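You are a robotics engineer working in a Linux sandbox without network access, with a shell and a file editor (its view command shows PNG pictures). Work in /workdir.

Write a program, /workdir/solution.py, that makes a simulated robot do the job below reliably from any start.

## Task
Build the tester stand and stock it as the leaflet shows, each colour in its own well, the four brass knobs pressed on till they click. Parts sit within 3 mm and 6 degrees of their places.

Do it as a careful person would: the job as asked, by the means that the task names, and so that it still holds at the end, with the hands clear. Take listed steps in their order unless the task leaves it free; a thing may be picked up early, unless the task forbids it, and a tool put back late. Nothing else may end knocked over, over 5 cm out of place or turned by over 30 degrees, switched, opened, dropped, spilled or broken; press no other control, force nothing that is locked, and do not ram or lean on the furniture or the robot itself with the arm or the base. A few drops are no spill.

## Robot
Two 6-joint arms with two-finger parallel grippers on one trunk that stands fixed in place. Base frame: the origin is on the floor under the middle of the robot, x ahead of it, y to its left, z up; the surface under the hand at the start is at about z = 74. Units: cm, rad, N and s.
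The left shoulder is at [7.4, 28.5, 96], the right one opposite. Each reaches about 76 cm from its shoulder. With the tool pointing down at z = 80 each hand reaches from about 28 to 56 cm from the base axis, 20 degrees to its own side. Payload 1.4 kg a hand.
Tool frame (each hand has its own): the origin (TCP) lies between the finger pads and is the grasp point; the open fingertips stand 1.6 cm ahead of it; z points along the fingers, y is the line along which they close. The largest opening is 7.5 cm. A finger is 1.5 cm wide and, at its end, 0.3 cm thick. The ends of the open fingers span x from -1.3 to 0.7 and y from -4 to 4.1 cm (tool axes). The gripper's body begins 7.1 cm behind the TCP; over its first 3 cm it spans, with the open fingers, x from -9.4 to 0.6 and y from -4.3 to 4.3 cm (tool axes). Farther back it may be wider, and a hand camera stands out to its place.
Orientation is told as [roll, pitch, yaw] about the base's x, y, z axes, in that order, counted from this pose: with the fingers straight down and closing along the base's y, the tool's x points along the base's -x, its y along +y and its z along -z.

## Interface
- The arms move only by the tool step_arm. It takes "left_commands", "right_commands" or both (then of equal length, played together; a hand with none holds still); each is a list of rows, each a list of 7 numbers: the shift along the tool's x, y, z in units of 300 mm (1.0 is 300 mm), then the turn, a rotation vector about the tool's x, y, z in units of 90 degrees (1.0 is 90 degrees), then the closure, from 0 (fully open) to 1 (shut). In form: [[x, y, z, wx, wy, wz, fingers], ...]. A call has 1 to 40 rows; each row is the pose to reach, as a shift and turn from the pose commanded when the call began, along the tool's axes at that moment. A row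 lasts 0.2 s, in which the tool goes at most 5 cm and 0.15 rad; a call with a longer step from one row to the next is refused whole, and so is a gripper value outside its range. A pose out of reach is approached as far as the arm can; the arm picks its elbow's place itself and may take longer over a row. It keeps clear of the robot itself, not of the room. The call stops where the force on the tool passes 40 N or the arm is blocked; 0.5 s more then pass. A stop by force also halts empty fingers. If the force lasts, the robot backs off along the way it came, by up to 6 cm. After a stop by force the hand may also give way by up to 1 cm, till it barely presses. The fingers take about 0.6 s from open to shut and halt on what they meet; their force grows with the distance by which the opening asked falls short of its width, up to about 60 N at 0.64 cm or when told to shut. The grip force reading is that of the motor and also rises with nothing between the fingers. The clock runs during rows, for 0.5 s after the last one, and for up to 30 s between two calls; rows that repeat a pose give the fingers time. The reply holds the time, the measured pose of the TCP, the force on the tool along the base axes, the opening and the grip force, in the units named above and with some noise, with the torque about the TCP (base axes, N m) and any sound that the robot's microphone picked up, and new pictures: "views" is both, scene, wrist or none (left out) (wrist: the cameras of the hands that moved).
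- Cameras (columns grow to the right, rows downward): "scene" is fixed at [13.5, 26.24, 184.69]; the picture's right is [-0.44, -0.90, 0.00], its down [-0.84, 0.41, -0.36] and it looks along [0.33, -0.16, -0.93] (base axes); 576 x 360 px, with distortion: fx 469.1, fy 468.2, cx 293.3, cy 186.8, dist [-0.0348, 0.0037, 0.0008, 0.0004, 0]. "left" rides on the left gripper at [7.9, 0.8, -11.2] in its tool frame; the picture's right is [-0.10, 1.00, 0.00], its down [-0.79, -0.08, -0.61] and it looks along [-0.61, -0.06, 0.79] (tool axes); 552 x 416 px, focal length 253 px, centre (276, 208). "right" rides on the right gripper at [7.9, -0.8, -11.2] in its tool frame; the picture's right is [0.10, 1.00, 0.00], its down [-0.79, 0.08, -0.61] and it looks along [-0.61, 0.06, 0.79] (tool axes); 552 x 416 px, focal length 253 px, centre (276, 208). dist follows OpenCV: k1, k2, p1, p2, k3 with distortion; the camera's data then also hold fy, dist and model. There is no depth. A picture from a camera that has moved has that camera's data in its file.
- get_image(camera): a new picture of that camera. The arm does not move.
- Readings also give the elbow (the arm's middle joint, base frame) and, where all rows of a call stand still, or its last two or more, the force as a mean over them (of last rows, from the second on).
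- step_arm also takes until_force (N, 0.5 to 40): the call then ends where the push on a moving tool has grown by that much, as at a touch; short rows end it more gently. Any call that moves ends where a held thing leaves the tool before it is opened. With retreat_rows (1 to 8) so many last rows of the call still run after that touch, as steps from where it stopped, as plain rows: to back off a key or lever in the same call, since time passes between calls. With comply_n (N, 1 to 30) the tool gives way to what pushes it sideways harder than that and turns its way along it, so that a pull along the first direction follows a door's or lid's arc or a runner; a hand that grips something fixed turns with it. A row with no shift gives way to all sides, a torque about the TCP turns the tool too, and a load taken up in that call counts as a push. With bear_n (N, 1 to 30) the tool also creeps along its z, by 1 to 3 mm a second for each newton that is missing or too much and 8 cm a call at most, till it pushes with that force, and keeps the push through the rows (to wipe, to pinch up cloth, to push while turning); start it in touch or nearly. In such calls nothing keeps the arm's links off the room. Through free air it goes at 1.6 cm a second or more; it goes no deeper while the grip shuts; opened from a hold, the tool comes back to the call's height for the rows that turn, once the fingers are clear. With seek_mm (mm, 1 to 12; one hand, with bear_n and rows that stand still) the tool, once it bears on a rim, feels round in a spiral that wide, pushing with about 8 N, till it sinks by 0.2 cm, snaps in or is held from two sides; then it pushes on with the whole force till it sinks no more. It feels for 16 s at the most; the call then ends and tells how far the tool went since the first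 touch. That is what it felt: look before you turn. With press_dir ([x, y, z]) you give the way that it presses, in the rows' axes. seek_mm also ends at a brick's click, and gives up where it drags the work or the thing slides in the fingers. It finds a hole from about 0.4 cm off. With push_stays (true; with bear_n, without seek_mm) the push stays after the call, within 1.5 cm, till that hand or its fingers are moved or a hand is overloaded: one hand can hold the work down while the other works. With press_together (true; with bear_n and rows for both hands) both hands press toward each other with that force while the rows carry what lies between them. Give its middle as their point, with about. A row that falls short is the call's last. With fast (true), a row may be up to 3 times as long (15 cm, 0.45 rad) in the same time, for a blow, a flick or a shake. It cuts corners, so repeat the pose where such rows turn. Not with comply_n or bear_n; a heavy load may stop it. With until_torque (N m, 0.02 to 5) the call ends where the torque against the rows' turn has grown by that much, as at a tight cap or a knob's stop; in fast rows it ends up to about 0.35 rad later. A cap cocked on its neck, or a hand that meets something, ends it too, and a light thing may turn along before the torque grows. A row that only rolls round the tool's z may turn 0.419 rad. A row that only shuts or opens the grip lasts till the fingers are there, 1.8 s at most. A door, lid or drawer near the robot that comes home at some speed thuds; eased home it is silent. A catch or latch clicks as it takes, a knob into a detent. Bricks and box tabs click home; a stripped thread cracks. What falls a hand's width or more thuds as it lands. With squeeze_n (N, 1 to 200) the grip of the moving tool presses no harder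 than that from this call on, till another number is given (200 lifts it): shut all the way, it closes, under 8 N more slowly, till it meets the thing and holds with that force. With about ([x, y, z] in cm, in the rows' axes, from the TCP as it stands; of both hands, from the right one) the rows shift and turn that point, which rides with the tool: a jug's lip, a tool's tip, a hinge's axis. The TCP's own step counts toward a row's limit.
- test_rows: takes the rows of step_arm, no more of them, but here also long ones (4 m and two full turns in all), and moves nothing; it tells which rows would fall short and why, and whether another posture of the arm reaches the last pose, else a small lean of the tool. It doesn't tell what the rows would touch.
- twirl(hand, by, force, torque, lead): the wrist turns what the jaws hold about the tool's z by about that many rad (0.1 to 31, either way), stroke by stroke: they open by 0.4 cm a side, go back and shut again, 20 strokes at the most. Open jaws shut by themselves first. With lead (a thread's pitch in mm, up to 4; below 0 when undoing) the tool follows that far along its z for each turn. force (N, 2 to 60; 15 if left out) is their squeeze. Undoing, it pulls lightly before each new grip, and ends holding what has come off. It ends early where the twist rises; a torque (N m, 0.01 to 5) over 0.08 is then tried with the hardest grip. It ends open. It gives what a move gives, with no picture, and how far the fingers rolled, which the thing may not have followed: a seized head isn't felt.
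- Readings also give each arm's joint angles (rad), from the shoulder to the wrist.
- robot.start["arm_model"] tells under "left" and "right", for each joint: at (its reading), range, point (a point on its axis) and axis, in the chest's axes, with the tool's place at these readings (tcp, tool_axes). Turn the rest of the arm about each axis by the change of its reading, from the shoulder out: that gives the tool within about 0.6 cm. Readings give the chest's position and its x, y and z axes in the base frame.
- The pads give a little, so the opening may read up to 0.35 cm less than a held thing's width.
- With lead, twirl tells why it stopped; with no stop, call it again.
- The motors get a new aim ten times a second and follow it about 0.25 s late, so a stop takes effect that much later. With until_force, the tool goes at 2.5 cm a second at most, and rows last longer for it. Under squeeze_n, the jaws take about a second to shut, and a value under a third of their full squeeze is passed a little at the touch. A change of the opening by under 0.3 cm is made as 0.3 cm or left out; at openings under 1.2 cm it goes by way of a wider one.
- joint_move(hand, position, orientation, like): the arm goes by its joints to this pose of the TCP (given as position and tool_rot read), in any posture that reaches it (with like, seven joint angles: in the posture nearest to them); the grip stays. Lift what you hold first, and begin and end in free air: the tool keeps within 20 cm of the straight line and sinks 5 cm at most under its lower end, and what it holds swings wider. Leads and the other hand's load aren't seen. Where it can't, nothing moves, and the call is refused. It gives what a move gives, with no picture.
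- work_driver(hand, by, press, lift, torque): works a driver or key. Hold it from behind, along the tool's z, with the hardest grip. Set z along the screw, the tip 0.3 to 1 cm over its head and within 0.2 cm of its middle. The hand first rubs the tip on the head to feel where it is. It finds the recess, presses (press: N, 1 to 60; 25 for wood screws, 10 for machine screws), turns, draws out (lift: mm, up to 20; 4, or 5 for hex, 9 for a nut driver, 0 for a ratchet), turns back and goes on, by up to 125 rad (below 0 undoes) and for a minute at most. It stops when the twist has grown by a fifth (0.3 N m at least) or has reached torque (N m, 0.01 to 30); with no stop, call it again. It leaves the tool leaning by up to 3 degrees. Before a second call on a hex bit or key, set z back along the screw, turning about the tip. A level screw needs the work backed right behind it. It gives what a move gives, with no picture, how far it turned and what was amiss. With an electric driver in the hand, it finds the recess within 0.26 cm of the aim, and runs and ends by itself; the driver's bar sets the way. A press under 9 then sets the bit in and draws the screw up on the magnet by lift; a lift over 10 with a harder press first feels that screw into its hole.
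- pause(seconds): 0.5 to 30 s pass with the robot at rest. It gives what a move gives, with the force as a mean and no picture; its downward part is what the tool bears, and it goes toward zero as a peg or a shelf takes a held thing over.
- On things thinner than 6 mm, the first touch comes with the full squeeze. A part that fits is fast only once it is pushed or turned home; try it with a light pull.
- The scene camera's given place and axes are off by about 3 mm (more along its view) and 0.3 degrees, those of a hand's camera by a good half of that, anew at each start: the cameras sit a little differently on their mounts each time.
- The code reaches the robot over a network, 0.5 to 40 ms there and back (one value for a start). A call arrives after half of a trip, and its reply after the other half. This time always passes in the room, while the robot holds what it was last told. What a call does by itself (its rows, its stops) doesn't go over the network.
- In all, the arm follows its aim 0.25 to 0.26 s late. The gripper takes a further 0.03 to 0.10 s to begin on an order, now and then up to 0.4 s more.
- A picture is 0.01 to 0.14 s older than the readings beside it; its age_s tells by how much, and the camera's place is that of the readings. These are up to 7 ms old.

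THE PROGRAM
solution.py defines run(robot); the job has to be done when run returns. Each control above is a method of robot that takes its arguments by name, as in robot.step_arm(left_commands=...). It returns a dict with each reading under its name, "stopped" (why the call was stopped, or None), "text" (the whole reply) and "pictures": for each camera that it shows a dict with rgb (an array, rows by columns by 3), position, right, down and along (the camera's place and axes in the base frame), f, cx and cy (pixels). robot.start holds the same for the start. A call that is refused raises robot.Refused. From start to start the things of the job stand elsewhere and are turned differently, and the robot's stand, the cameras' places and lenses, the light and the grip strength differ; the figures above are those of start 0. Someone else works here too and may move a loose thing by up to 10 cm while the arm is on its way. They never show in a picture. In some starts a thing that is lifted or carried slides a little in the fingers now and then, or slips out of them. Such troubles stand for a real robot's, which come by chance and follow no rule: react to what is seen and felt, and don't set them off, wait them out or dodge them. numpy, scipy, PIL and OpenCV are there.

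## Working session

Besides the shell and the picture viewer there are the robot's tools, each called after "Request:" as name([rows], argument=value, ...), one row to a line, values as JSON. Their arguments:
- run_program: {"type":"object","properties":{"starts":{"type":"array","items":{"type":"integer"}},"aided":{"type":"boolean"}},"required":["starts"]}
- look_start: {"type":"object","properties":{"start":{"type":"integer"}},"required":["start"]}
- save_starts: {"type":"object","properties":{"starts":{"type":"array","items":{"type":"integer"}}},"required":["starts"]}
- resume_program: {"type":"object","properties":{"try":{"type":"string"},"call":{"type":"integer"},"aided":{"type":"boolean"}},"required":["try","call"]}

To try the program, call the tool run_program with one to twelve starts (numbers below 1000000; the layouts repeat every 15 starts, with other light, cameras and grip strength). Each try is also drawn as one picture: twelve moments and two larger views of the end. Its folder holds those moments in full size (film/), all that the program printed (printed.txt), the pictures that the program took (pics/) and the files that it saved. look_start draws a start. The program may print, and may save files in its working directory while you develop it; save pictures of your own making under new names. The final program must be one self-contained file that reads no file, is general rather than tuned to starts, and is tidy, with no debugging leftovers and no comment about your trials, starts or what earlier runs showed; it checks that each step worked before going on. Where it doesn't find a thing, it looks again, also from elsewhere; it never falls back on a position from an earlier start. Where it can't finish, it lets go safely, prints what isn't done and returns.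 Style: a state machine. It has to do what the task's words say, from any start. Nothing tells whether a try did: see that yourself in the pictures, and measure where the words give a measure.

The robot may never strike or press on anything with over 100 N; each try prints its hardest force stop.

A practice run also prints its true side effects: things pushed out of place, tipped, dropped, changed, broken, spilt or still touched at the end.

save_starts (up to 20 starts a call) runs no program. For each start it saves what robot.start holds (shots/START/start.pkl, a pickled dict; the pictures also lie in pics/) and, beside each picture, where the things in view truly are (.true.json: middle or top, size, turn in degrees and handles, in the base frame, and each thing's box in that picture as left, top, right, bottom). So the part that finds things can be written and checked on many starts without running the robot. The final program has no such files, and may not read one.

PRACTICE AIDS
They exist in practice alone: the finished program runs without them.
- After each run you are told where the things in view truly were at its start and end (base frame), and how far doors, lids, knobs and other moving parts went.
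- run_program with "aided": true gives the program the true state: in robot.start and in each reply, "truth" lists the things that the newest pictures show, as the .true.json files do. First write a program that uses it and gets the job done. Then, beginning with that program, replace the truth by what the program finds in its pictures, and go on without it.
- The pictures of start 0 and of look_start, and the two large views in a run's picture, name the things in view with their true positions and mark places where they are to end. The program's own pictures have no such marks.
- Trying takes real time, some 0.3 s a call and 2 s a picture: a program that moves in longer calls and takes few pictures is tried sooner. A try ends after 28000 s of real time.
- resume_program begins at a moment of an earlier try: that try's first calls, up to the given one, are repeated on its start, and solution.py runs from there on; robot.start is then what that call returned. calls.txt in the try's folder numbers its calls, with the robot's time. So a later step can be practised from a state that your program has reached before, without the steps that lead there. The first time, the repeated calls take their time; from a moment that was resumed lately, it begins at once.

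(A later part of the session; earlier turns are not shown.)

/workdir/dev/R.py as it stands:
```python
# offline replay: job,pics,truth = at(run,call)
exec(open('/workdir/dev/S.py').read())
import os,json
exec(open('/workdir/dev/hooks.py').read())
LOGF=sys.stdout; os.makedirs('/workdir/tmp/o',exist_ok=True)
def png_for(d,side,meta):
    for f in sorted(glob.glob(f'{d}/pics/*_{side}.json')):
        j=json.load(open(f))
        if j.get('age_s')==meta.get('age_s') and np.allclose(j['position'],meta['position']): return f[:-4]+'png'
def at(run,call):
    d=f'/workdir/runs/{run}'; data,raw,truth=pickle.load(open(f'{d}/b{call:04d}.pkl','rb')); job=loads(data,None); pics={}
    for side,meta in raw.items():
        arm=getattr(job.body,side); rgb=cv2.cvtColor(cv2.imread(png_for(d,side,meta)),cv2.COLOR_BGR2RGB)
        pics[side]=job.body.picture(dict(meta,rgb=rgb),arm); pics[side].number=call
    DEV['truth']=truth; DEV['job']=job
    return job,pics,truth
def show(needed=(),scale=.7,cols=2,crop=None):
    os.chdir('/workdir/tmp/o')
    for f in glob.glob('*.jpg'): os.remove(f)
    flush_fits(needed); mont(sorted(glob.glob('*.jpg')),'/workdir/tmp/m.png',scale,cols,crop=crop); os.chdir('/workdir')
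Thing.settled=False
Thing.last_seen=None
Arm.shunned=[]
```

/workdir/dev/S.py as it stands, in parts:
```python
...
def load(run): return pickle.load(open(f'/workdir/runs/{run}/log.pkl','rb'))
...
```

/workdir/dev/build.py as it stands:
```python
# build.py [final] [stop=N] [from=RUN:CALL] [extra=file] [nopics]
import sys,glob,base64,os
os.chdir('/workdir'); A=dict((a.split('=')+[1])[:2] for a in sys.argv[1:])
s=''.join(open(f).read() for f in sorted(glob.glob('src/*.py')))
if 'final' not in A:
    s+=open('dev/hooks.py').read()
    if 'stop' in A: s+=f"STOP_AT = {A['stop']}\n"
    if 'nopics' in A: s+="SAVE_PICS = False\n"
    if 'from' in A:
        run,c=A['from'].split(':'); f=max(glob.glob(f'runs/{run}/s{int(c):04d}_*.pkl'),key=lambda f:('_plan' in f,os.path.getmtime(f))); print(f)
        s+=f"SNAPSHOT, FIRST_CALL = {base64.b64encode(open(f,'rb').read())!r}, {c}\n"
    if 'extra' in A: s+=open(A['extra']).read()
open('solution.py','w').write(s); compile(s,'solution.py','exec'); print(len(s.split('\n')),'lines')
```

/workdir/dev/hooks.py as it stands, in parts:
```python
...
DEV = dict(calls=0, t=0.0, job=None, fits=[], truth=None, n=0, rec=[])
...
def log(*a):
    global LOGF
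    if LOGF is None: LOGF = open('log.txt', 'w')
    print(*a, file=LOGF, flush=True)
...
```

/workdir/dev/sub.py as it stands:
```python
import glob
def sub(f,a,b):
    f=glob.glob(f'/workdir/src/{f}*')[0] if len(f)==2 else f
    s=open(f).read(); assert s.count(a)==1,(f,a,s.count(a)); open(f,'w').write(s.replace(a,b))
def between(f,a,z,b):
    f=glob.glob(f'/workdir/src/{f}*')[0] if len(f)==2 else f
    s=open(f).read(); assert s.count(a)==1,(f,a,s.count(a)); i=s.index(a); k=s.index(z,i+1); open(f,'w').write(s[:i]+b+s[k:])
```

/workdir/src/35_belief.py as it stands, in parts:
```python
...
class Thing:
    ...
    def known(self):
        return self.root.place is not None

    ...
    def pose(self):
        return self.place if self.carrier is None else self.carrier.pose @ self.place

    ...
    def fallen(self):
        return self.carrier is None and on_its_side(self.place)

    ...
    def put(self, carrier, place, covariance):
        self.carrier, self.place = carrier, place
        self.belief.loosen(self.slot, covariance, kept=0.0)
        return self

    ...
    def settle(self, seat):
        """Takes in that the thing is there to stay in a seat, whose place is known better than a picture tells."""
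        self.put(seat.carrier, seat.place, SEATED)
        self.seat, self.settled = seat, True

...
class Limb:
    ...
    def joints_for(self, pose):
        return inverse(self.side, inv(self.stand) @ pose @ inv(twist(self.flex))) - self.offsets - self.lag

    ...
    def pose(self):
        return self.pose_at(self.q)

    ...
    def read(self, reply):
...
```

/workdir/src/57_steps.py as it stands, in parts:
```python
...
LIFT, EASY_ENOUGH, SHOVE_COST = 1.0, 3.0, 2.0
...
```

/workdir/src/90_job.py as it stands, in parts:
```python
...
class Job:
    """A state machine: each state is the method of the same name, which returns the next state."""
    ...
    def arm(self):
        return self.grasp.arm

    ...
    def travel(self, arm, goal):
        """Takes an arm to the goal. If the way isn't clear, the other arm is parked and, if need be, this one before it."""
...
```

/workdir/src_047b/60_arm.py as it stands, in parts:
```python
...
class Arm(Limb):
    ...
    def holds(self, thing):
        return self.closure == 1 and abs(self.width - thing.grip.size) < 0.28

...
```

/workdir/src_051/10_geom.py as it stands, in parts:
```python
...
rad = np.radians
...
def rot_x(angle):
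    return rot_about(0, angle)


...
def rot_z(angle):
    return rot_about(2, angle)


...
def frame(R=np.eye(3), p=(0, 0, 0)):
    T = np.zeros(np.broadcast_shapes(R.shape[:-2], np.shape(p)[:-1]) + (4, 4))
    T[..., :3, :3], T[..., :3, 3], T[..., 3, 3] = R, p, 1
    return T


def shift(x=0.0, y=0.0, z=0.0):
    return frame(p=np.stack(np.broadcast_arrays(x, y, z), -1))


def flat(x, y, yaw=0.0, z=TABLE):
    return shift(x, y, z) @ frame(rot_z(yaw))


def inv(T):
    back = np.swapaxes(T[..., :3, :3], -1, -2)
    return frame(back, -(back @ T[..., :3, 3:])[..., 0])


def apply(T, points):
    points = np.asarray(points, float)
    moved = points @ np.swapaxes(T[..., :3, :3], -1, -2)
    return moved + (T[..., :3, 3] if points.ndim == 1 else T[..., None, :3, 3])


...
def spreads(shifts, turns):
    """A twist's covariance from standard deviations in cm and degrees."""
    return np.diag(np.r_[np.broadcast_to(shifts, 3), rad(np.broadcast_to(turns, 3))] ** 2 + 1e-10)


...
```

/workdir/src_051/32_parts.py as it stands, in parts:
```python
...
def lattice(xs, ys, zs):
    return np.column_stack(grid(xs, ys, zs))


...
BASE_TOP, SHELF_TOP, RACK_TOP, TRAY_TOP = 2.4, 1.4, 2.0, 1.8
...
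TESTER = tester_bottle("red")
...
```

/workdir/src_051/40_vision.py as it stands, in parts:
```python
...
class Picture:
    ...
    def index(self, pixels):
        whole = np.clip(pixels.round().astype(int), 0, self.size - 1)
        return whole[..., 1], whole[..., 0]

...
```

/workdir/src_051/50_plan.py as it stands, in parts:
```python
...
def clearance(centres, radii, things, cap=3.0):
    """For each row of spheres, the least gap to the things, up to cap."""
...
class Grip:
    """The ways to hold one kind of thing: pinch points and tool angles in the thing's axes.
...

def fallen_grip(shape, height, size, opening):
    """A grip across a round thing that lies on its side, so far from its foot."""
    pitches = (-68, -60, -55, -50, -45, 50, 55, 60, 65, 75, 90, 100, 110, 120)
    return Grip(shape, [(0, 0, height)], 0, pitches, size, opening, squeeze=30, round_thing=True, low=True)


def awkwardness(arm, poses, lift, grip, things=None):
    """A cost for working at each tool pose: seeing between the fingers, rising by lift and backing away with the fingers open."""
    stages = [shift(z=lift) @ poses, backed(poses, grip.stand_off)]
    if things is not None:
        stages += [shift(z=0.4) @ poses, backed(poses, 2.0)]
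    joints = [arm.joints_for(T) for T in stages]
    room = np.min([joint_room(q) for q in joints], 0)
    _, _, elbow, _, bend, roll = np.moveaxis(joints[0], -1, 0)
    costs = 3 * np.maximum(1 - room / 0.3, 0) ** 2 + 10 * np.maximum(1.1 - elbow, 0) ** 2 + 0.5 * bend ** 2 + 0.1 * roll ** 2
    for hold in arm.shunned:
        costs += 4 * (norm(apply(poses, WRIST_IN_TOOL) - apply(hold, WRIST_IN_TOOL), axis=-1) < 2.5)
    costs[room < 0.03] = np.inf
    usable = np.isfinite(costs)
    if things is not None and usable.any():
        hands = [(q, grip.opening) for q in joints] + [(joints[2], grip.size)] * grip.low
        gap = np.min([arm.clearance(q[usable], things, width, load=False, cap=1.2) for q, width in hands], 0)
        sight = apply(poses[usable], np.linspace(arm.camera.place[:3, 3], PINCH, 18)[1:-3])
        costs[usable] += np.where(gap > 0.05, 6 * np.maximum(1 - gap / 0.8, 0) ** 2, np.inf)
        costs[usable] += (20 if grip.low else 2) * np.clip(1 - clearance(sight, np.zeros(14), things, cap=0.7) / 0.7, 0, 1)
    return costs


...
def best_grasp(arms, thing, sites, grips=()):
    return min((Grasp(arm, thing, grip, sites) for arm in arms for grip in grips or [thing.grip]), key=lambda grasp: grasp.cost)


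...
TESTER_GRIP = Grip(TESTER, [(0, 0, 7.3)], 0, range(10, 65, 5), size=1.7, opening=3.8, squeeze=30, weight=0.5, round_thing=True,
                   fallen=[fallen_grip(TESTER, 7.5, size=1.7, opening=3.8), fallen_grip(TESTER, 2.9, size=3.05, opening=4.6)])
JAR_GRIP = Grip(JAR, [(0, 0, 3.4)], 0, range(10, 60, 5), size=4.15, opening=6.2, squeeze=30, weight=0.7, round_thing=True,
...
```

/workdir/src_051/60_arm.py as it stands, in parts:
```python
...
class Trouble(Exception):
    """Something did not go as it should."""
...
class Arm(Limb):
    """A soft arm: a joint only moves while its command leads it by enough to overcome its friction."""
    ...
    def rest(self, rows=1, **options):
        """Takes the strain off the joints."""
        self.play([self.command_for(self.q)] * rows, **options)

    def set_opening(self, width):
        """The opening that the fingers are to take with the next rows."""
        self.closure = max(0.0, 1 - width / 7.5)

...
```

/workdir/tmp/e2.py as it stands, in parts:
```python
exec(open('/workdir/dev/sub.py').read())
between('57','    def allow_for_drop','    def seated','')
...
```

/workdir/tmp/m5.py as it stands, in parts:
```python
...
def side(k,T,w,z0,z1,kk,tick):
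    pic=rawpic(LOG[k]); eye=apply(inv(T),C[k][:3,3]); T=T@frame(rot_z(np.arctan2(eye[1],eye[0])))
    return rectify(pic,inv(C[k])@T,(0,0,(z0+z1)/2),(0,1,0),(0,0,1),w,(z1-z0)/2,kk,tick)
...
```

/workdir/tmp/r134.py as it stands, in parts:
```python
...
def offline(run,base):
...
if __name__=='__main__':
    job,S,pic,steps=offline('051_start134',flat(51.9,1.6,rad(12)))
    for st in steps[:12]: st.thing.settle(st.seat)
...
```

```bash
cd /workdir && cat > tmp/r134b.py <<'EOF'
__name__='x'
exec(open('/workdir/tmp/r134.py').read())
from multiprocessing import Pool
job,S,pic,steps=offline('051_start134',flat(51.9,1.6,rad(12)))
for st in steps[:12]: st.thing.settle(st.seat)
t=S.testers['pink']
def lie(x,y,yaw): return S.base.pose@shift(x,y,BASE_TOP)@frame(rot_z(rad(yaw)))@t.shape.lying
P=(-68, -60, -55, -50, -45, 50, 55, 60, 65, 75, 90, 100, 110, 120)
P2=(-120,-110,-100,-90,-80,-68, -60, -50, -40,-30,30,40, 50, 60, 70,80, 90, 100, 110, 120,130,140)
G={'cap':t.grip.fallen[0],'body':t.grip.fallen[1],
 'cap2':Grip(t.shape,[(0,0,7.5)],0,P2,1.7,2.8,30,round_thing=True,low=True),
 'body2':Grip(t.shape,[(0,0,2.9),(0,0,1.5),(0,0,4.2)],0,P2,3.05,4.1,30,round_thing=True,low=True)}
def ev(a):
    t.put(None,lie(*a),spreads(0,0)); site=(shift(z=-0.55)@t.pose,LIFT,S.known(without=[t]))
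    r=[best_grasp(job.arms,t,[site],[g]) for g in G.values()]
    return [g.cost for g in r],[(g.arm.side[0],round(float(np.degrees(np.arccos(-g.holds[0][2,2]))))) for g in r]
A=[(-4.9,-7.6,74)]
rng=np.random.default_rng(1)
while len(A)<24:
    a=(rng.uniform(-9,-4),rng.uniform(-12,8),rng.uniform(-180,180))
    pts=apply(lie(*a),[(0,0,z) for z in np.linspace(0.5,8,8)])
    if clearance(pts[None],np.array([1.5]*5+[.85]*3),S.known(without=[t,S.base]))[0]>0: A.append(a)
import multiprocessing as mp
for a in A:
    c,i=ev(a); print(np.round(a,1),np.round(c,1),i)
EOF
time python3 tmp/r134b.py; nproc
```

```text
[-4.9 -7.6 74. ] [ inf 10.6  inf  6. ] [('l', 68), ('r', 110), ('l', 120), ('r', 90)]
[  -6.4    7.  -128.1] [3.4 3.2 3.  3. ] [('l', 65), ('l', 55), ('r', 40), ('r', 40)]
[ -4.3  -5.8 -27.6] [inf 8.  inf 5.2] [('l', 68), ('l', 120), ('l', 120), ('r', 100)]
[-4.9 -3.8 17.9] [inf 6.6 inf 5.1] [('l', 68), ('r', 110), ('l', 120), ('r', 100)]
[-8.9  3.1 13.7] [6.6 3.9 6.6 2.8] [('r', 110), ('l', 90), ('r', 110), ('l', 80)]
[ -7.4   3.8 -70.8] [5.2 3.9 5.1 3.8] [('l', 100), ('l', 90), ('r', 90), ('l', 90)]
[ -6.7  -9.3 -34.9] [inf 4.8 inf 3.9] [('l', 68), ('r', 90), ('l', 120), ('r', 90)]
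[-8.  -6.8 90.1] [3.5 3.5 3.9 3.5] [('l', 45), ('l', 45), ('l', 40), ('r', 80)]
[ -7.6  -2.3 173.1] [2.3 3.5 2.  3. ] [('r', 45), ('r', 45), ('r', 40), ('r', 40)]
[-4.2  2.5 14.8] [inf 8.  inf 5.3] [('l', 68), ('r', 120), ('l', 120), ('l', 100)]
[ -7.6  -8.8 169.2] [2.3 3.4 2.  3. ] [('r', 45), ('r', 45), ('r', 40), ('r', 40)]
[-6.4 -9.7 44.5] [ inf  5.1 12.   3.8] [('l', 68), ('r', 90), ('l', 90), ('r', 90)]
[ -8.8  -1.4 -14.6] [6.6 4.  6.6 2.7] [('l', 110), ('r', 90), ('l', 110), ('r', 80)]
[ -8.7   0.8 126.9] [1.2 3.2 1.2 2.9] [('r', 50), ('r', 50), ('r', 50), ('l', 40)]
[ -6.   -6.8 122.4] [3.2 3.2 2.9 2.9] [('r', 50), ('r', 50), ('l', 40), ('l', 40)]
[-6.5 -1.8 91.1] [3.6 4.4 3.2 4.1] [('l', 45), ('r', 90), ('l', 40), ('l', 50)]
[-8.3  4.4 66. ] [4.9 4.  4.2 3.2] [('l', 60), ('l', 45), ('l', 90), ('l', 70)]
[ -8.  -10.4 127.9] [1.3 3.2 1.3 2.9] [('r', 50), ('r', 50), ('r', 50), ('l', 40)]
[ -4.7   5.5 -10.1] [inf 6.4 inf 4.8] [('l', 68), ('l', 100), ('l', 120), ('l', 90)]
[ -7.6 -11.9  52.5] [8.1 3.9 6.5 3.9] [('r', 120), ('r', 90), ('r', 100), ('r', 90)]
[ -5.4   4.7 -78.5] [11.9  6.   6.5  5.5] [('l', 120), ('l', 90), ('l', 100), ('l', 90)]
[ -7.9   0.8 109.8] [3.4 3.4 3.  3. ] [('l', 45), ('l', 45), ('l', 40), ('l', 40)]
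[-4.2 -9.  -6.4] [inf 6.6 inf 5.2] [('l', 68), ('r', 110), ('l', 120), ('r', 100)]
[-4.5 -3.5 32.2] [inf 8.  inf 5.1] [('l', 68), ('r', 120), ('l', 120), ('r', 100)]
2
real	0m19.847s
user	0m19.458s
sys	0m0.536s
```

```bash
cd /workdir && cat > tmp/e3.py <<'EOF'
exec(open('/workdir/dev/sub.py').read())
between('50','def fallen_grip','def awkwardness','''def fallen_grip(shape, heights, size, opening):
    """A grip across a round thing that lies on its side, at any of some distances from its foot."""
    pitches = (-68, -60, -55, -50, -45, 50, 55, 60, 65, 75, 82, 90, 100, 110, 120)
    return Grip(shape, lattice(0, 0, heights), 0, pitches, size, opening, squeeze=30, round_thing=True, low=True)


''')
sub('50','fallen_grip(TESTER, 2.9, size=3.05, opening=4.6)','fallen_grip(TESTER, (2.9, 1.8, 4.0), size=3.05, opening=4.2)')
EOF
python3 tmp/e3.py && cat > tmp/x118.py <<'EOF'
INJ=dict(tester=1,hover=1,origin=1)
def slip(arm,w):
    arm.set_opening(w)
    with suppress(Trouble): arm.rest(6)
    arm.closure=1.0; arm.rest(5)
    raise Trouble('injected slip not noticed')
_carry=Job.carry
def carry(self):
    t=self.step.thing
    if t.name=='pink tester' and INJ['tester']:
        INJ['tester']=0; arm=self.arm; best=None
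        for s in t.grip.spins:
            T=self.scene.base.pose@shift(-6.0,-9.5,BASE_TOP+2.2)@frame(rot_x(rad(-38)))@s@inv(t.place); q=arm.joints_for(T)
            c=awkwardness(arm,T[None],1,t.grip,self.scene.known())[0]
            if best is None or c<best[0]: best=c,q
        log('inject',best); self.travel(arm,best[1]); slip(arm,5)
    return _carry(self)
Job.carry=carry
_insert=Job.insert
def insert(self):
    if self.step.thing.name=='blotter holder' and INJ['hover']:
        INJ['hover']=0; slip(self.arm,2.0)
    return _insert(self)
Job.insert=insert
_straight=Arm.straight
def straight(self,pose,pace=0.6,rest=2):
    if self.load and self.load.name=='blotter holder' and not INJ['hover'] and INJ['origin'] and sys._getframe(1).f_code.co_name=='pick' and self.load is DEV['job'].scene.holders[1]:
        INJ['origin']=0; _straight(self,shift(z=0.9)@self.pose,0.4,1); slip(self,2.0)
    return _straight(self,pose,pace,rest)
Arm.straight=straight
def PREPARE(job):
    S=job.scene; first=[S.testers['pink'],S.holders[0],S.holders[1]]
    job.steps.sort(key=lambda s: first.index(s.thing) if s.thing in first else 9)
EOF
python3 dev/build.py from=047_start118:436 stop=6 extra=tmp/x118.py
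```

```text
runs/047_start118/s0436_plan.pkl
2531 lines
```

Request:
resume_program(try="047_start118", call=436, aided=true)

```text
start 118: the program ran to its end; ended at 1918 s after 418 calls; force stops 0; side effects: none; picture: runs/052_start118/film.png
truly, at the start (base frame, cm): tester stand base middle [48.3, -9.6, 75.2], turned -92.0 degrees; stepped side panel middle [66.3, 19.4, 80.2], turned -69.0 degrees; stepped side panel middle [68.3, 14.3, 80.2], turned -69.0 degrees; plain shelf middle [37.5, 26.0, 74.7], turned -103.0 degrees; slotted shelf middle [49.1, 24.5, 74.7], turned -90.0 degrees; name board middle [61.2, 28.5, 80.6], turned -69.0 degrees; pink tester middle [49.0, -35.7, 78.1], turned 89.0 degrees; purple tester middle [30.2, -28.3, 78.1], turned -87.0 degrees; red tester middle [46.4, -40.9, 78.1], turned 169.0 degrees; green tester middle [32.6, -33.5, 78.1], turned -27.0 degrees; orange tester middle [50.0, -29.7, 78.1], turned 72.0 degrees; blue tester middle [40.6, -37.3, 78.1], turned -60.0 degrees; blotter holder middle [62.6, -31.8, 78.8], turned -99.0 degrees; blotter holder middle [62.0, -36.3, 78.8], turned -99.0 degrees; blotter holder middle [61.3, -40.7, 78.8], turned -99.0 degrees; blotter holder middle [60.6, -45.2, 78.8], turned -99.0 degrees
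truly, at the end (base frame, cm): tester stand base middle [45.1, -10.0, 75.2], turned -79.0 degrees; stepped side panel middle [45.7, 2.9, 80.4], turned -79.0 degrees; stepped side panel middle [50.5, -21.7, 80.4], turned -79.0 degrees; plain shelf middle [45.2, -10.0, 80.1], turned -79.0 degrees; slotted shelf middle [50.7, -8.8, 84.5], turned -79.0 degrees; name board middle [52.6, -8.5, 90.3], turned -79.0 degrees; pink tester middle [43.8, -3.1, 84.0], turned 91.0 degrees; purple tester middle [30.2, -28.3, 78.1], turned -87.0 degrees; red tester middle [46.4, -40.9, 78.1], turned 169.0 degrees; green tester middle [48.6, -2.1, 88.4], turned -83.0 degrees; orange tester middle [50.0, -9.0, 88.4], turned 85.0 degrees; blue tester middle [40.1, -29.0, 75.5], turned -113.0 degrees; blotter holder middle [35.1, -23.6, 75.9], turned 47.0 degrees; blotter holder middle [39.8, -17.1, 79.4], turned -80.0 degrees; blotter holder middle [61.1, -40.8, 78.8], turned -98.0 degrees; blotter holder middle [60.4, -45.2, 78.8], turned -99.0 degrees
Giving up: can't find the blotter holder.
stopped for development
```

```bash
cd /workdir; grep -n "^==\|inject" runs/052_start118/log.txt | cut -c1-150 | grep -v "SURVEY\|can't find\|SEARCH blotter holder (8)" | head -70; n=$(grep -n "INSERT blotter" runs/052_start118/log.txt | head -1 | cut -d: -f1); sed -n "$((n-8)),$((n+32))p" runs/052_start118/log.txt | cut -c1-220
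```

```text
1:== c436 t887 PLAN pink tester (9)
4:== c436 t887 PICK pink tester (9)
17:inject (np.float64(0.11470500252822105), array([ 0.63,  0.58,  1.69,  0.86,  0.37, -0.67]))
21:== c447 t914 RECOVER pink tester (9) TROUBLE the pink tester has slipped out
25:== c450 t918 SEARCH pink tester (9)
32:== c456 t930 PLAN pink tester (9)
34:== c456 t930 PLAN_RIGHTING pink tester (9)
36:== c456 t930 PICK pink tester (9)
50:== c466 t952 PUT_BACK pink tester (9)
52:== c466 t952 CARRY pink tester (10)
56:== c469 t964 ALIGN pink tester (10)
62:== c473 t971 INSERT pink tester (10)
81:== c490 t1000 RELEASE pink tester (10)
88:== c494 t1005 PLAN pink tester (9)
91:== c494 t1005 PICK pink tester (9)
105:== c503 t1028 CARRY pink tester (9)
112:== c507 t1040 ALIGN pink tester (9)
119:== c510 t1044 INSERT pink tester (9)
130:== c516 t1050 RELEASE pink tester (9)
138:== c520 t1056 PLAN blotter holder (8)
141:== c520 t1056 PICK blotter holder (8)
154:== c528 t1074 CARRY blotter holder (8)
161:== c532 t1085 ALIGN blotter holder (8)
175:== c539 t1096 RECOVER blotter holder (8) TROUBLE the blotter holder has slipped out
399:== c818 t1855 GIVE_UP blotter holder (8)
400:== c818 t1855 PLAN blotter holder (7)
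403:== c818 t1855 PICK blotter holder (7)
416:== c827 t1875 RECOVER blotter holder (7) TROUBLE injected slip not noticed
421:== c830 t1879 RECOVER blotter holder (7) TROUBLE the blotter holder isn't to be seen
426:== c833 t1882 RECOVER blotter holder (7) TROUBLE the blotter holder isn't to be seen
431:== c836 t1886 CARRY blotter holder (7)
438:== c840 t1900 ALIGN blotter holder (7)
445:== c843 t1905 INSERT blotter holder (7)
457:== c850 t1912 RELEASE blotter holder (7)
465:== c854 t1918 PLAN blue tester (6)
466:== end c854 t1918
  c840 1900.5 r straight.follow n6 dq[  -1  126   -2 -107   -7   -3] p[ 39.73 -17.52  80.99] w1.09 F[-5.5, -1.1, 1.1] 
== c840 t1900 ALIGN blotter holder (7)
  c841 app 0345 left[-1  1 -1  0 -8 -2] [-0.1  0.8 -0.3] drift[ 0 -4  0 -2  2  1]
  c842 app 045 left[ 2  0  1 -1  6  4] [-0.1 -0.1 -0.1] drift[ 1 -4  0 -2  4  2]
   pic c843 l: base 0.80/788/0.8 [ 0.6  0.3  0.1  0.  -0.1  0.1]; blotter 0.86/36/0.6 [ 0.3  0.2 -0.4  0.  -0.1  0. ]
   pic c843 r: base 0.80/766/0.5 [ 0.2 -0.4 -0.3 -0.  -0.  -0.1]; blotter 0.67/39/1.1 [ 0.2 -0.3  0.1  0.1 -0.1 -0. ]; !blotter 0.67/39/1.0 [ 0.2 -0.5  0.1  0.  -0.1  0. ]; !blotter 0.64/39/1.3 [ 0.7 -0.5  0.  -0.5 -0.8 
      true [-6.13 -5.84  7.4 ] z[77.2, 85.6] yaw0 est [-6.21 -5.9   7.41] yaw0.4
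     miss 1.0 [-0.3 -0.6  0.  -0.2 -0.2 -0.4] h0.81
== c843 t1905 INSERT blotter holder (7)
  c844 1906.9 r sink.follow n2 dq[-1 27  0  1  0 -1] p[ 39.77 -17.35  80.25] w1.09 F[-3.0, -0.9, 1.2] 
  c845 1907.9 r sink.bear n2 dq[-1  3  1 -3  0 -1] p[ 39.76 -17.38  80.16] w1.09 F[0.5, -0.4, 3.2] 
  c846 1908.8 r sink.bear n2 dq[  1  12  14 -32   2  -1] p[ 39.73 -17.43  79.62] w1.09 F[-0.3, -1.0, 2.4] 
  c847 1909.7 r sink.bear n2 dq[  0  17   0 -13   1   2] p[ 39.74 -17.44  79.13] w1.09 F[-2.5, -0.9, 3.4] 
  c848 1910.7 r sink.bear n2 dq[-1  1  1 -1  0  1] p[ 39.76 -17.44  79.11] w1.09 F[-2.7, -1.2, 9.7] 
     sunk 1.23 of 1.2
  c849 1911.4 r insert.rest n1 dq[ 0 -1 -1  0  0  0] p[ 39.78 -17.45  79.12] w1.09 F[-0.7, 0.4, 1.1] 
   pic c850 l: base 0.80/760/0.4 [-0.1  0.   0.2 -0.  -0.1 -0. ]; blotter 0.77/22/0.3 [-0.2 -0.1  0.2 -0.   0.3 -0. ]; !blotter 0.73/22/0.2 [-0.3 -0.1  0.2 -0.   0.3 -0. ]; !blotter 0.78/23/0.2 [-0.4 -0.1  0.3 -0.2  0.8 
   pic c850 r: base 0.81/571/0.5 [-0.1 -0.2 -0.   0.1  0.  -0. ]; blotter 0.76/29/0.6 [-0.3  0.   0.  -0.2  0.6  0. ]; !blotter 0.91/22/0.9 [ 0.1  0.3  4.4  0.1 -0.3 -0. ]; !blotter 0.83/29/0.5 [-1.   0.   0.1 -0.2  1.5 
      true [-6.56 -5.96  5.4 ] z[75.2, 83.6] yaw-1 est [-6.59 -6.03  5.42] yaw0.3
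     error blotter holder [-0.6 -0.4  0.2 -0.2  1.   0.3] [0.08 1.06]
== c850 t1912 RELEASE blotter holder (7)
  c851 1913.7 r let_go.rest n1 dq[0 0 0 0 0 0] p[ 39.79 -17.43  79.15] w1.09 F[0.1, -0.2, -0.6] 
  c852 1915.0 r let_go.rest n3 dq[ 0  0  0  0 -1 -2] p[ 39.78 -17.43  79.15] w2.59 F[1.0, 0.8, -0.9] 
  c853 1917.5 r straight.follow n10 dq[  -2 -228  -21  247    0    0] p[ 38.13 -18.05  85.42] w2.59 F[-1.1, 0.5, -3.5] 
   pic c854 l: base 0.84/807/0.4 [-0.2  0.1 -0.  -0.  -0.1  0. ]; blotter 0.85/96/0.4 [ 0.3  0.3  0.1  0.3 -0.6 -0.6]
   pic c854 r: base 0.86/815/0.3 [ 0.4  0.1  0.  -0.  -0.1 -0.1]; blotter 0.75/93/0.1 [-0.1  0.   0.  -0.  -0.   0.2]
      true [-6.56 -5.96  5.4 ] z[75.2, 83.6] yaw-1 est [-6.61 -6.02  5.42] yaw0.2
     error blotter holder [-0.4 -0.2  0.2 -0.   0.4  0.2] [0.05 0.46]
== c854 t1918 PLAN blue tester (6)
== end c854 t1918
```

```bash
cd /workdir && sed -n '17,50p;141,196p;403,437p' runs/052_start118/log.txt | cut -c1-210
```

```text
inject (np.float64(0.11470500252822105), array([ 0.63,  0.58,  1.69,  0.86,  0.37, -0.67]))
  c445 910.5 r travel.follow n34 dq[ 762   -7   33  298  339 -747] p[ 39.81 -15.61  84.98] w1.63 F[-6.1, -3.3, 0.3] 
  c446 912.3 r slip.rest n6 dq[ 3 -2 -1  1  0  0] p[ 39.83 -15.59  84.99] w5.04 F[0.8, -0.2, 0.0] 
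  c447 913.9 r slip.rest n5 dq[ 0  0 -1  1  0  0] p[ 39.83 -15.58  85.  ] w1.09 F[0.5, 0.3, -1.4] 
== c447 t914 RECOVER pink tester (9) TROUBLE the pink tester has slipped out
  c448 914.6 r let_go.rest n1 dq[ 1  0  0 -1  0 -1] p[ 39.82 -15.56  85.01] w0.0 F[0.8, 1.8, -0.7] 
  c449 915.8 r let_go.rest n3 dq[ 1  1 -1  0  0  1] p[ 39.84 -15.55  85.02] w3.81 F[1.9, 0.8, 0.3] 
  c450 917.7 r straight.follow n7 dq[ 23 -69 -78 158  -1  20] p[ 39.12 -15.03  89.34] w3.81 F[0.4, -0.3, -2.9] 
== c450 t918 SEARCH pink tester (9)
  c451 922.1 r travel.follow n19 dq[-326 -468  427 -215 -278  984] p[ 33.87 -20.4   91.31] w7.5 F[4.8, 2.3, 1.2] 
  c453 926.4 r travel.follow n9 dq[ 206  350 -287  -32   48  211] p[ 38.2  -10.76  87.83] w7.5 F[-5.3, -3.6, -1.1] 
   pic c452 r: ?pink te 0.87/130/4.9
   pic c454 r: base 0.88/860/0.5 [-0.5 -0.3  0.3 -0.1 -0.   0. ]
  c455 929.8 r travel.follow n7 dq[   7  -41 -150  198    8   -1] p[ 38.13 -10.63  92.77] w7.5 F[0.4, -0.4, -3.7] 
   pic c456 r: plain s 0.98/245/0.6 [ 0.2 -0.3 -0.   0.   0.1 -0.1]
== c456 t930 PLAN pink tester (9)
     error pink tester [ -62.1 -145.8  -19.4  -68.1   70.    68.1] [15.97 90.01]
== c456 t930 PLAN_RIGHTING pink tester (9)
     left cost 6.0 pinch [0.  0.  7.5] pitch 45 cpu 0.1 
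== c456 t930 PICK pink tester (9)
  c457 934.2 r travel.follow n14 dq[-531 -527  243  299 -132 -519] p[ 29.04 -29.92 101.19] w7.5 F[3.8, 1.2, 2.8] 
  c458 940.6 l travel.follow n28 dq[ -841   814    -5 -1329   310   479] p[38.89 -8.89 82.45] w3.81 F[-3.6, 5.5, 1.3] 
   pic c459 l: pink te 0.77/118/1.2 [-0.1  0.8 -0.   0.2 -0.   0. ]
      true [-5.96 -3.43  3.9 ] z[76.1, 79.8] yaw-91 est [-5.99 -3.49  3.97] yaw140.1
  c460 943.5 l straight.follow n7 dq[-23 131 -44 -85 -11  -8] p[ 38.95 -10.56  78.61] w3.81 F[-3.3, 5.1, 2.5] 
  c461 app 123 left[-3  1 -5 -2 -3 -2] [ 0.3 -2.4  1.2] drift[ 1 -3  1 -1  6  2]
  c462 app 3 left[-1  1  0  5  1 -1] [-1.5  0.5 -1.4] drift[ 1 -3  1  0  6  2]
   pic c463 l: pink te 0.70/112/1.3 [ 0.6 -0.1 -0.4  0.  -0.  -0.1]
      true [-5.96 -3.43  3.9 ] z[76.1, 79.8] yaw-91 est [-5.97 -3.5   3.97] yaw140.6
     miss 1.1 [ 1.  -1.1 -0.1  0.4  0.6 -0.3] h0.08
  c464 950.1 l shut.rest n6 dq[ 0  0  1 -1  0 -1] p[ 39.41 -10.97  78.53] w1.66 F[-0.1, 0.2, 0.2] 
  c465 951.6 l straight.follow n5 dq[  0 -36  -1  42   1   0] p[ 39.27 -10.81  79.73] w1.66 F[0.0, -0.2, -4.2] 
      true [-5.94 -3.33  5.1 ] z[77.2, 80.9] yaw-92 est [-5.98 -3.32  5.12] yaw130.4
== c466 t952 PUT_BACK pink tester (9)
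== c520 t1056 PICK blotter holder (8)
  c521 1062.9 r travel.follow n28 dq[-652  253  -59 -418  -99 -410] p[ 60.35 -31.38  84.06] w2.75 F[-9.1, 0.8, -0.1] 
   pic c522 r: blotter 0.80/93/0.2 [-0.   0.1  0.   0.1 -0.   0. ]
      true [ 12.9  -24.82   4.8 ] z[74.6, 83.0] yaw-20 est [ 12.77 -24.96   4.8 ] yaw-20.2
  c523 1066.3 r straight.follow n9 dq[-10 168 -72 -97   0   2] p[ 62.24 -31.82  78.12] w2.75 F[-10.4, 0.5, 1.2] 
  c524 app 012345 left[-7  4 -6  7 -4 -1] [-0.5 -3.1 -0.9] drift[ 0 -3 -2  1  4  0]
   pic c525 r: blotter 0.87/93/0.5 [-0.   0.2 -0.1  0.   0.  -0. ]
      true [ 12.9  -24.82   4.8 ] z[74.6, 83.0] yaw-20 est [ 12.78 -24.95   4.79] yaw-20.1
     miss 0.5 [ 0.7 -0.1  0.5 -0.1  0.4 -0.1] h0.07
  c526 1071.0 r shut.rest n6 dq[-1 -3  3 -2  0 -1] p[ 62.37 -31.94  77.85] w1.09 F[-4.5, -0.8, 0.8] 
  c527 1073.2 r straight.follow n8 dq[  1 -37 -26  74   0   1] p[ 62.11 -31.91  80.09] w1.09 F[-0.6, -0.2, -4.1] 
   pic c528 r: blotter 0.78/27/0.9 [-0.2  0.3 -0.2  0.3 -0.1 -0. ]; !blotter 0.78/27/0.7 [ 0.1  0.3 -0.3  0.1 -0.2 -0. ]; !blotter 0.81/27/1.0 [ 0.1  0.4 -0.1  0.6 -1.1 -0. ]
      true [ 12.61 -24.76   7.  ] z[76.7, 85.2] yaw-20 est [ 12.47 -24.87   6.98] yaw-20.3
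== c528 t1074 CARRY blotter holder (8)
  c529 1078.7 r travel.follow n19 dq[ 282 -816 1182 -373  -34  -61] p[ 39.53 -21.61  83.63] w1.09 F[4.4, -0.1, -2.5] 
  c530 1082.0 l travel.follow n13 dq[-595  155 -278  103 -586 -590] p[31.79 -6.8  87.34] w7.5 F[-3.7, 6.1, -1.2] 
   pic c531 l: base 0.84/916/0.5 [-0.4 -0.2 -0.   0.  -0.1  0.1]
   pic c531 r: base 0.84/824/0.6 [-0.6 -0.2 -0.8 -0.1  0.1  0.1]; blotter 0.85/27/0.7 [-0.2 -0.1 -0.1 -0.1  0.   0. ]
      true [ -7.46 -10.06  10.6 ] z[80.4, 88.8] yaw0 est [ -7.54 -10.07  10.62] yaw-0.5
  c532 1085.0 r straight.follow n6 dq[  -8  124   14 -140   -1   -9] p[ 40.45 -21.37  80.4 ] w1.09 F[-0.4, 1.2, 2.2] 
== c532 t1085 ALIGN blotter holder (8)
  c533 app 0345 left[-6  1  1  2  0 -1] [-0.4 -2.4 -0.7] drift[ 0 -3 -2  1  3  1]
   pic c534 l: base 0.83/886/0.5 [-0.1  0.1  0.2  0.  -0.1  0.1]
   pic c534 r: base 0.83/593/0.4 [-0.4 -0.1  0.1 -0.  -0.  -0. ]; blotter 0.78/27/0.8 [ 0.1 -0.2  0.1 -0.2 -0.1  0. ]; !blotter 0.89/27/0.7 [ 0.  -0.3  0.1 -0.1 -0.1  0. ]; !blotter 0.85/27/0.9 [ 0.3 -0.3  0.1 
      true [-6.01 -9.94  7.5 ] z[77.3, 85.7] yaw1 est [-6.07 -9.93  7.51] yaw0.1
     miss 2.0 [-1.3 -0.4  0.1  0.2  0.  -0.1] h0.91
  c535 app 3 left[ -1   0   1 -10   0   0] [2.  0.2 0.8] drift[ 0 -3 -2 -1  3  1]
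  c536 app 0345 left[-1  0 -2  4  0  3] [-0.3 -0.2 -0. ] drift[ 0 -3 -2  0  3  1]
   pic c537 l: base 0.82/886/0.4 [-0.   0.   0.   0.1 -0.1  0. ]
   pic c537 r: base 0.81/595/0.6 [ 0.5  0.4  0.1  0.  -0.1 -0. ]; blotter 0.93/27/0.8 [ 0.1 -0.2 -0.  -0.1 -0.1  0. ]
      true [ -6.12 -10.02   7.5 ] z[77.2, 85.7] yaw1 est [-6.16 -9.97  7.46] yaw0.2
     miss 0.8 [-0.5  0.1  0.   0.3 -0.1 -0.2] h0.86
  c538 1094.9 r slip.rest n6 dq[-2  0  0  0 -3 -1] p[ 40.87 -21.15  80.53] w1.98 F[-0.6, -0.2, -0.3] 
  c539 1096.4 r slip.rest n5 dq[ 0  1 -1  0  0  0] p[ 40.88 -21.16  80.53] w0.0 F[0.9, -0.2, -0.2] 
== c539 t1096 RECOVER blotter holder (8) TROUBLE the blotter holder has slipped out
  c540 1097.2 r let_go.rest n1 dq[0 0 0 0 0 0] p[ 40.88 -21.16  80.53] w0.0 F[0.4, -0.2, -0.5] 
  c541 1098.5 r let_go.rest n3 dq[0 0 0 1 0 0] p[ 40.9  -21.16  80.55] w2.59 F[0.4, 0.3, -1.2] 
  c542 1101.0 r straight.follow n10 dq[   6 -223  -41  271    2    2] p[ 39.05 -21.53  86.75] w2.59 F[0.1, -0.9, -3.6] 
== c542 t1101 SEARCH blotter holder (8)
  c543 1103.9 r travel.follow n11 dq[ -14  -41 -142  336 -268 -583] p[ 36.52 -20.45  90.1 ] w7.47 F[-1.0, 1.1, -3.8] 
   pic c544 r: base 0.79/1364/0.5 [-0.1 -0.2 -0.7  0.   0.1 -0.1]
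  c545 1107.9 r travel.follow n11 dq[  -3  -30 -155  297  248  575] p[ 34.17 -22.96  94.07] w7.47 F[-0.5, 0.2, -3.9] 
   pic c546 r: !blotter 0.60/85/4.8 [ 37.7   1.7 130.9  -2.   -8.8   0. ]; !blotter 0.51/96/4.4 [-23.4  -8.8 -85.5   4.    5.5   0.2]
  c547 1111.6 r travel.follow n9 dq[-162 -122  166 -142 -199 -521] p[ 34.29 -26.55  93.28] w7.47 F[4.9, 1.2, 1.4] 
   pic c548 r: !blotter 0.42/97/3.5 [-29.1   1.4 -95.9   0.8   6.4  -0. ]; !blotter 0.63/97/3.8 [-25.1   4.5 -84.3   6.1   7.7  -0.4]
  c549 1115.5 r travel.follow n11 dq[ 197  177 -238  204  250  745] p[ 34.45 -21.79  94.46] w7.47 F[-5.2, -3.4, -2.3] 
   pic c550 r: !blotter 0.36/100/3.0 [25.2  0.7 85.8  0.  -5.8 -0. ]; !blotter 0.70/100/5.2 [ 21.3 -11.5  90.7  -1.5  -9.   -0.2]
== c550 t1116 SURVEY blotter holder (8)
  c551 1121.5 l travel.follow n21 dq[ 985 -529 -135 1172  -16   24] p[ 28.81  29.88 100.88] w7.5 F[-0.9, -0.8, -3.1] 
  c552 1124.0 r travel.follow n10 dq[-262 -235  -33  293  -44 -242] p[ 28.86 -29.93 100.84] w7.47 F[-0.5, 1.9, -3.7] 
  c554 1128.0 l travel.follow n10 dq[   0  246  -51 -457    3  -20] p[41.75 29.96 97.72] w7.5 F[-5.0, 0.1, -3.0] 
  c555 1130.6 r travel.follow n10 dq[ -12  245  -68 -452   -9   -9] p[ 42.05 -29.86  97.91] w7.47 F[-4.7, 0.4, -2.2] 
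  c557 1135.3 l travel.follow n14 dq[-653   70 -106  191 -126 -376] p[34.01 10.18 97.78] w7.5 F[-4.2, 3.6, -2.2] 
  c558 1138.6 r travel.follow n14 dq[ 622   70 -113  204  115  345] p[ 34.01 -10.24  97.91] w7.47 F[-5.0, -4.0, -3.9] 
  c560 1144.4 l travel.follow n19 dq[1138 -372  270  -16  143  428] p[29.98 41.91 99.97] w7.5 F[4.2, 1.9, 3.4] 
  c561 1148.7 r travel.follow n19 dq[-1075  -387   296   -30  -116  -362] p[ 30.28 -41.96 100.24] w7.47 F[3.6, -0.9, 3.1] 
== c818 t1855 PICK blotter holder (7)
  c819 1861.8 r travel.follow n25 dq[-835  920 -513 -776  -52 -157] p[ 59.86 -36.23  83.93] w2.58 F[-10.0, 0.7, 0.8] 
   pic c820 r: blotter 0.74/93/0.2 [-0.1  0.1  0.1  0.1  0.1  0. ]
      true [ 11.37 -29.     4.8 ] z[74.6, 83.0] yaw-20 est [ 11.2  -29.18   4.8 ] yaw-20.0
  c821 1865.4 r straight.follow n9 dq[ -10  154  -53 -111  -12   -2] p[ 61.72 -36.41  78.25] w2.58 F[-7.4, 1.6, 1.6] 
  c822 app 123 left[-1 -3  7 -6 -1 -1] [-0.2 -0.3 -0.2] drift[ 0 -4  0 -2  3  1]
   pic c823 r: blotter 0.91/91/0.4 [ 0.   0.2  0.   0.   0.  -0.1]
      true [ 11.37 -29.     4.8 ] z[74.6, 83.0] yaw-20 est [ 11.2  -29.17   4.8 ] yaw-20.0
     miss 0.8 [ 0.5  0.9 -0.5 -0.1 -0.2 -0.1] h-0.02
  c824 1870.4 r shut.rest n6 dq[ 1  1 -4  3  0  0] p[ 61.9  -36.54  77.88] w1.09 F[-3.5, 1.3, -0.4] 
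  c825 1871.7 r straight.follow n4 dq[  2 -14  -7  22   0   0] p[ 61.82 -36.53  78.54] w1.09 F[1.0, -0.4, -3.9] 
  c826 1873.4 r slip.rest n6 dq[ 0  1 -1  1  1  2] p[ 61.82 -36.52  78.55] w1.98 F[-1.1, -0.5, -0.9] 
  c827 1875.0 r slip.rest n5 dq[0 0 0 0 0 0] p[ 61.82 -36.53  78.55] w1.09 F[1.0, -0.3, 0.5] 
== c827 t1875 RECOVER blotter holder (7) TROUBLE injected slip not noticed
  c828 1875.7 r recover.rest n1 dq[0 0 0 0 0 0] p[ 61.82 -36.53  78.55] w1.09 F[-0.5, -0.4, -0.5] 
  c829 1877.9 r straight.follow n8 dq[ -1 -29 -30  69  -1  -1] p[ 61.59 -36.53  80.45] w1.09 F[0.6, -0.2, -4.1] 
   pic c830 r: !blotter 0.48/29/0.5 [-0.2 -0.1 -0.3 -0.1 -0.1  0. ]; !blotter 0.58/53/2.6 [ -0.5  -0.2 -15.2  -0.   -0.    0. ]; !blotter 0.45/29/1.4 [ 2.3  0.4 -0.9  1.  -6.   0. ]
      true [ 11.06 -29.04   6.7 ] z[76.5, 84.9] yaw-21 est [ 10.89 -29.18   7.34] yaw-20.1
== c830 t1879 RECOVER blotter holder (7) TROUBLE the blotter holder isn't to be seen
  c831 1880.0 r recover.rest n1 dq[-2  1 -2  2  0 -1] p[ 61.57 -36.5   80.45] w1.09 F[-1.1, 0.7, -1.7] 
  c832 1881.3 r straight.follow n4 dq[ 0 -2 -7 18  0  1] p[ 61.38 -36.46  80.56] w1.09 F[-0.7, 0.7, -3.6] 
   pic c833 r: !blotter 0.24/29/0.4 [-0.1  0.1 -0.1  0.1 -0.  -0. ]; !blotter 0.53/32/0.9 [-0.2  0.4 -2.5  0.1  0.  -0. ]; !blotter 0.28/29/0.4 [-0.   0.2 -0.2  0.3 -0.6 -0. ]
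      true [ 10.87 -29.01   6.8 ] z[76.6, 85.1] yaw-21 est [ 10.71 -29.12   7.5 ] yaw-20.1
== c833 t1882 RECOVER blotter holder (7) TROUBLE the blotter holder isn't to be seen
  c834 1883.5 r recover.rest n1 dq[ 0  1 -3  4  0  0] p[ 61.36 -36.48  80.64] w1.09 F[-0.4, 0.4, -0.8] 
  c835 1884.8 r straight.follow n4 dq[  0  -1 -10  21   0   0] p[ 61.18 -36.44  80.82] w1.09 F[1.3, -0.4, -4.2] 
   pic c836 r: !blotter 0.31/29/0.4 [-0.1  0.  -0.2  0.  -0.1  0. ]; blotter 0.71/38/1.3 [ 0.   0.3 -6.8  0.1 -0.1 -0. ]; !blotter 0.40/30/1.6 [ 0.7  0.3 -1.3  0.9 -3.4 -0. ]
      true [ 10.69 -28.87   7.1 ] z[76.9, 85.3] yaw-21 est [ 10.52 -29.04   7.07] yaw-20.1
== c836 t1886 CARRY blotter holder (7)
  c837 1891.7 r travel.follow n22 dq[ 485 -809 1184 -420   71  119] p[ 38.94 -17.9   84.25] w1.09 F[5.9, 1.3, -1.8] 
  c838 1897.2 l travel.follow n23 dq[ -177   490   521 -1743    81    99] p[33.48 -5.93 82.75] w7.5 F[-2.2, 3.9, 1.6] 
   pic c839 l: base 0.83/830/1.0 [-1.  -0.1  0.9 -0.1 -0.1  0.1]; blotter 0.84/38/0.4 [ 0.4  0.2  0.3  0.2 -0.3 -0. ]; !blotter 0.84/38/0.3 [ 0.4  0.2  0.3  0.2 -0.4 -0. ]; !blotter 0.89/37/0.4 [ 0.7  0.3  0.3 
   pic c839 r: base 0.83/922/0.6 [0.  0.6 0.3 0.1 0.  0. ]; blotter 0.82/39/0.9 [ 0.  -0.3 -0.1 -0.1 -0.1  0. ]; !blotter 0.72/39/0.8 [ 0.2 -0.4 -0.1  0.  -0.1  0. ]; !blotter 0.80/40/0.9 [ 0.2 -0.4 -0.1 -0.2 -
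      true [-7.44 -6.3  10.5 ] z[80.3, 88.7] yaw-1 est [-7.54 -6.3  10.52] yaw-0.5
  c840 1900.5 r straight.follow n6 dq[  -1  126   -2 -107   -7   -3] p[ 39.73 -17.52  80.99] w1.09 F[-5.5, -1.1, 1.1] 
```

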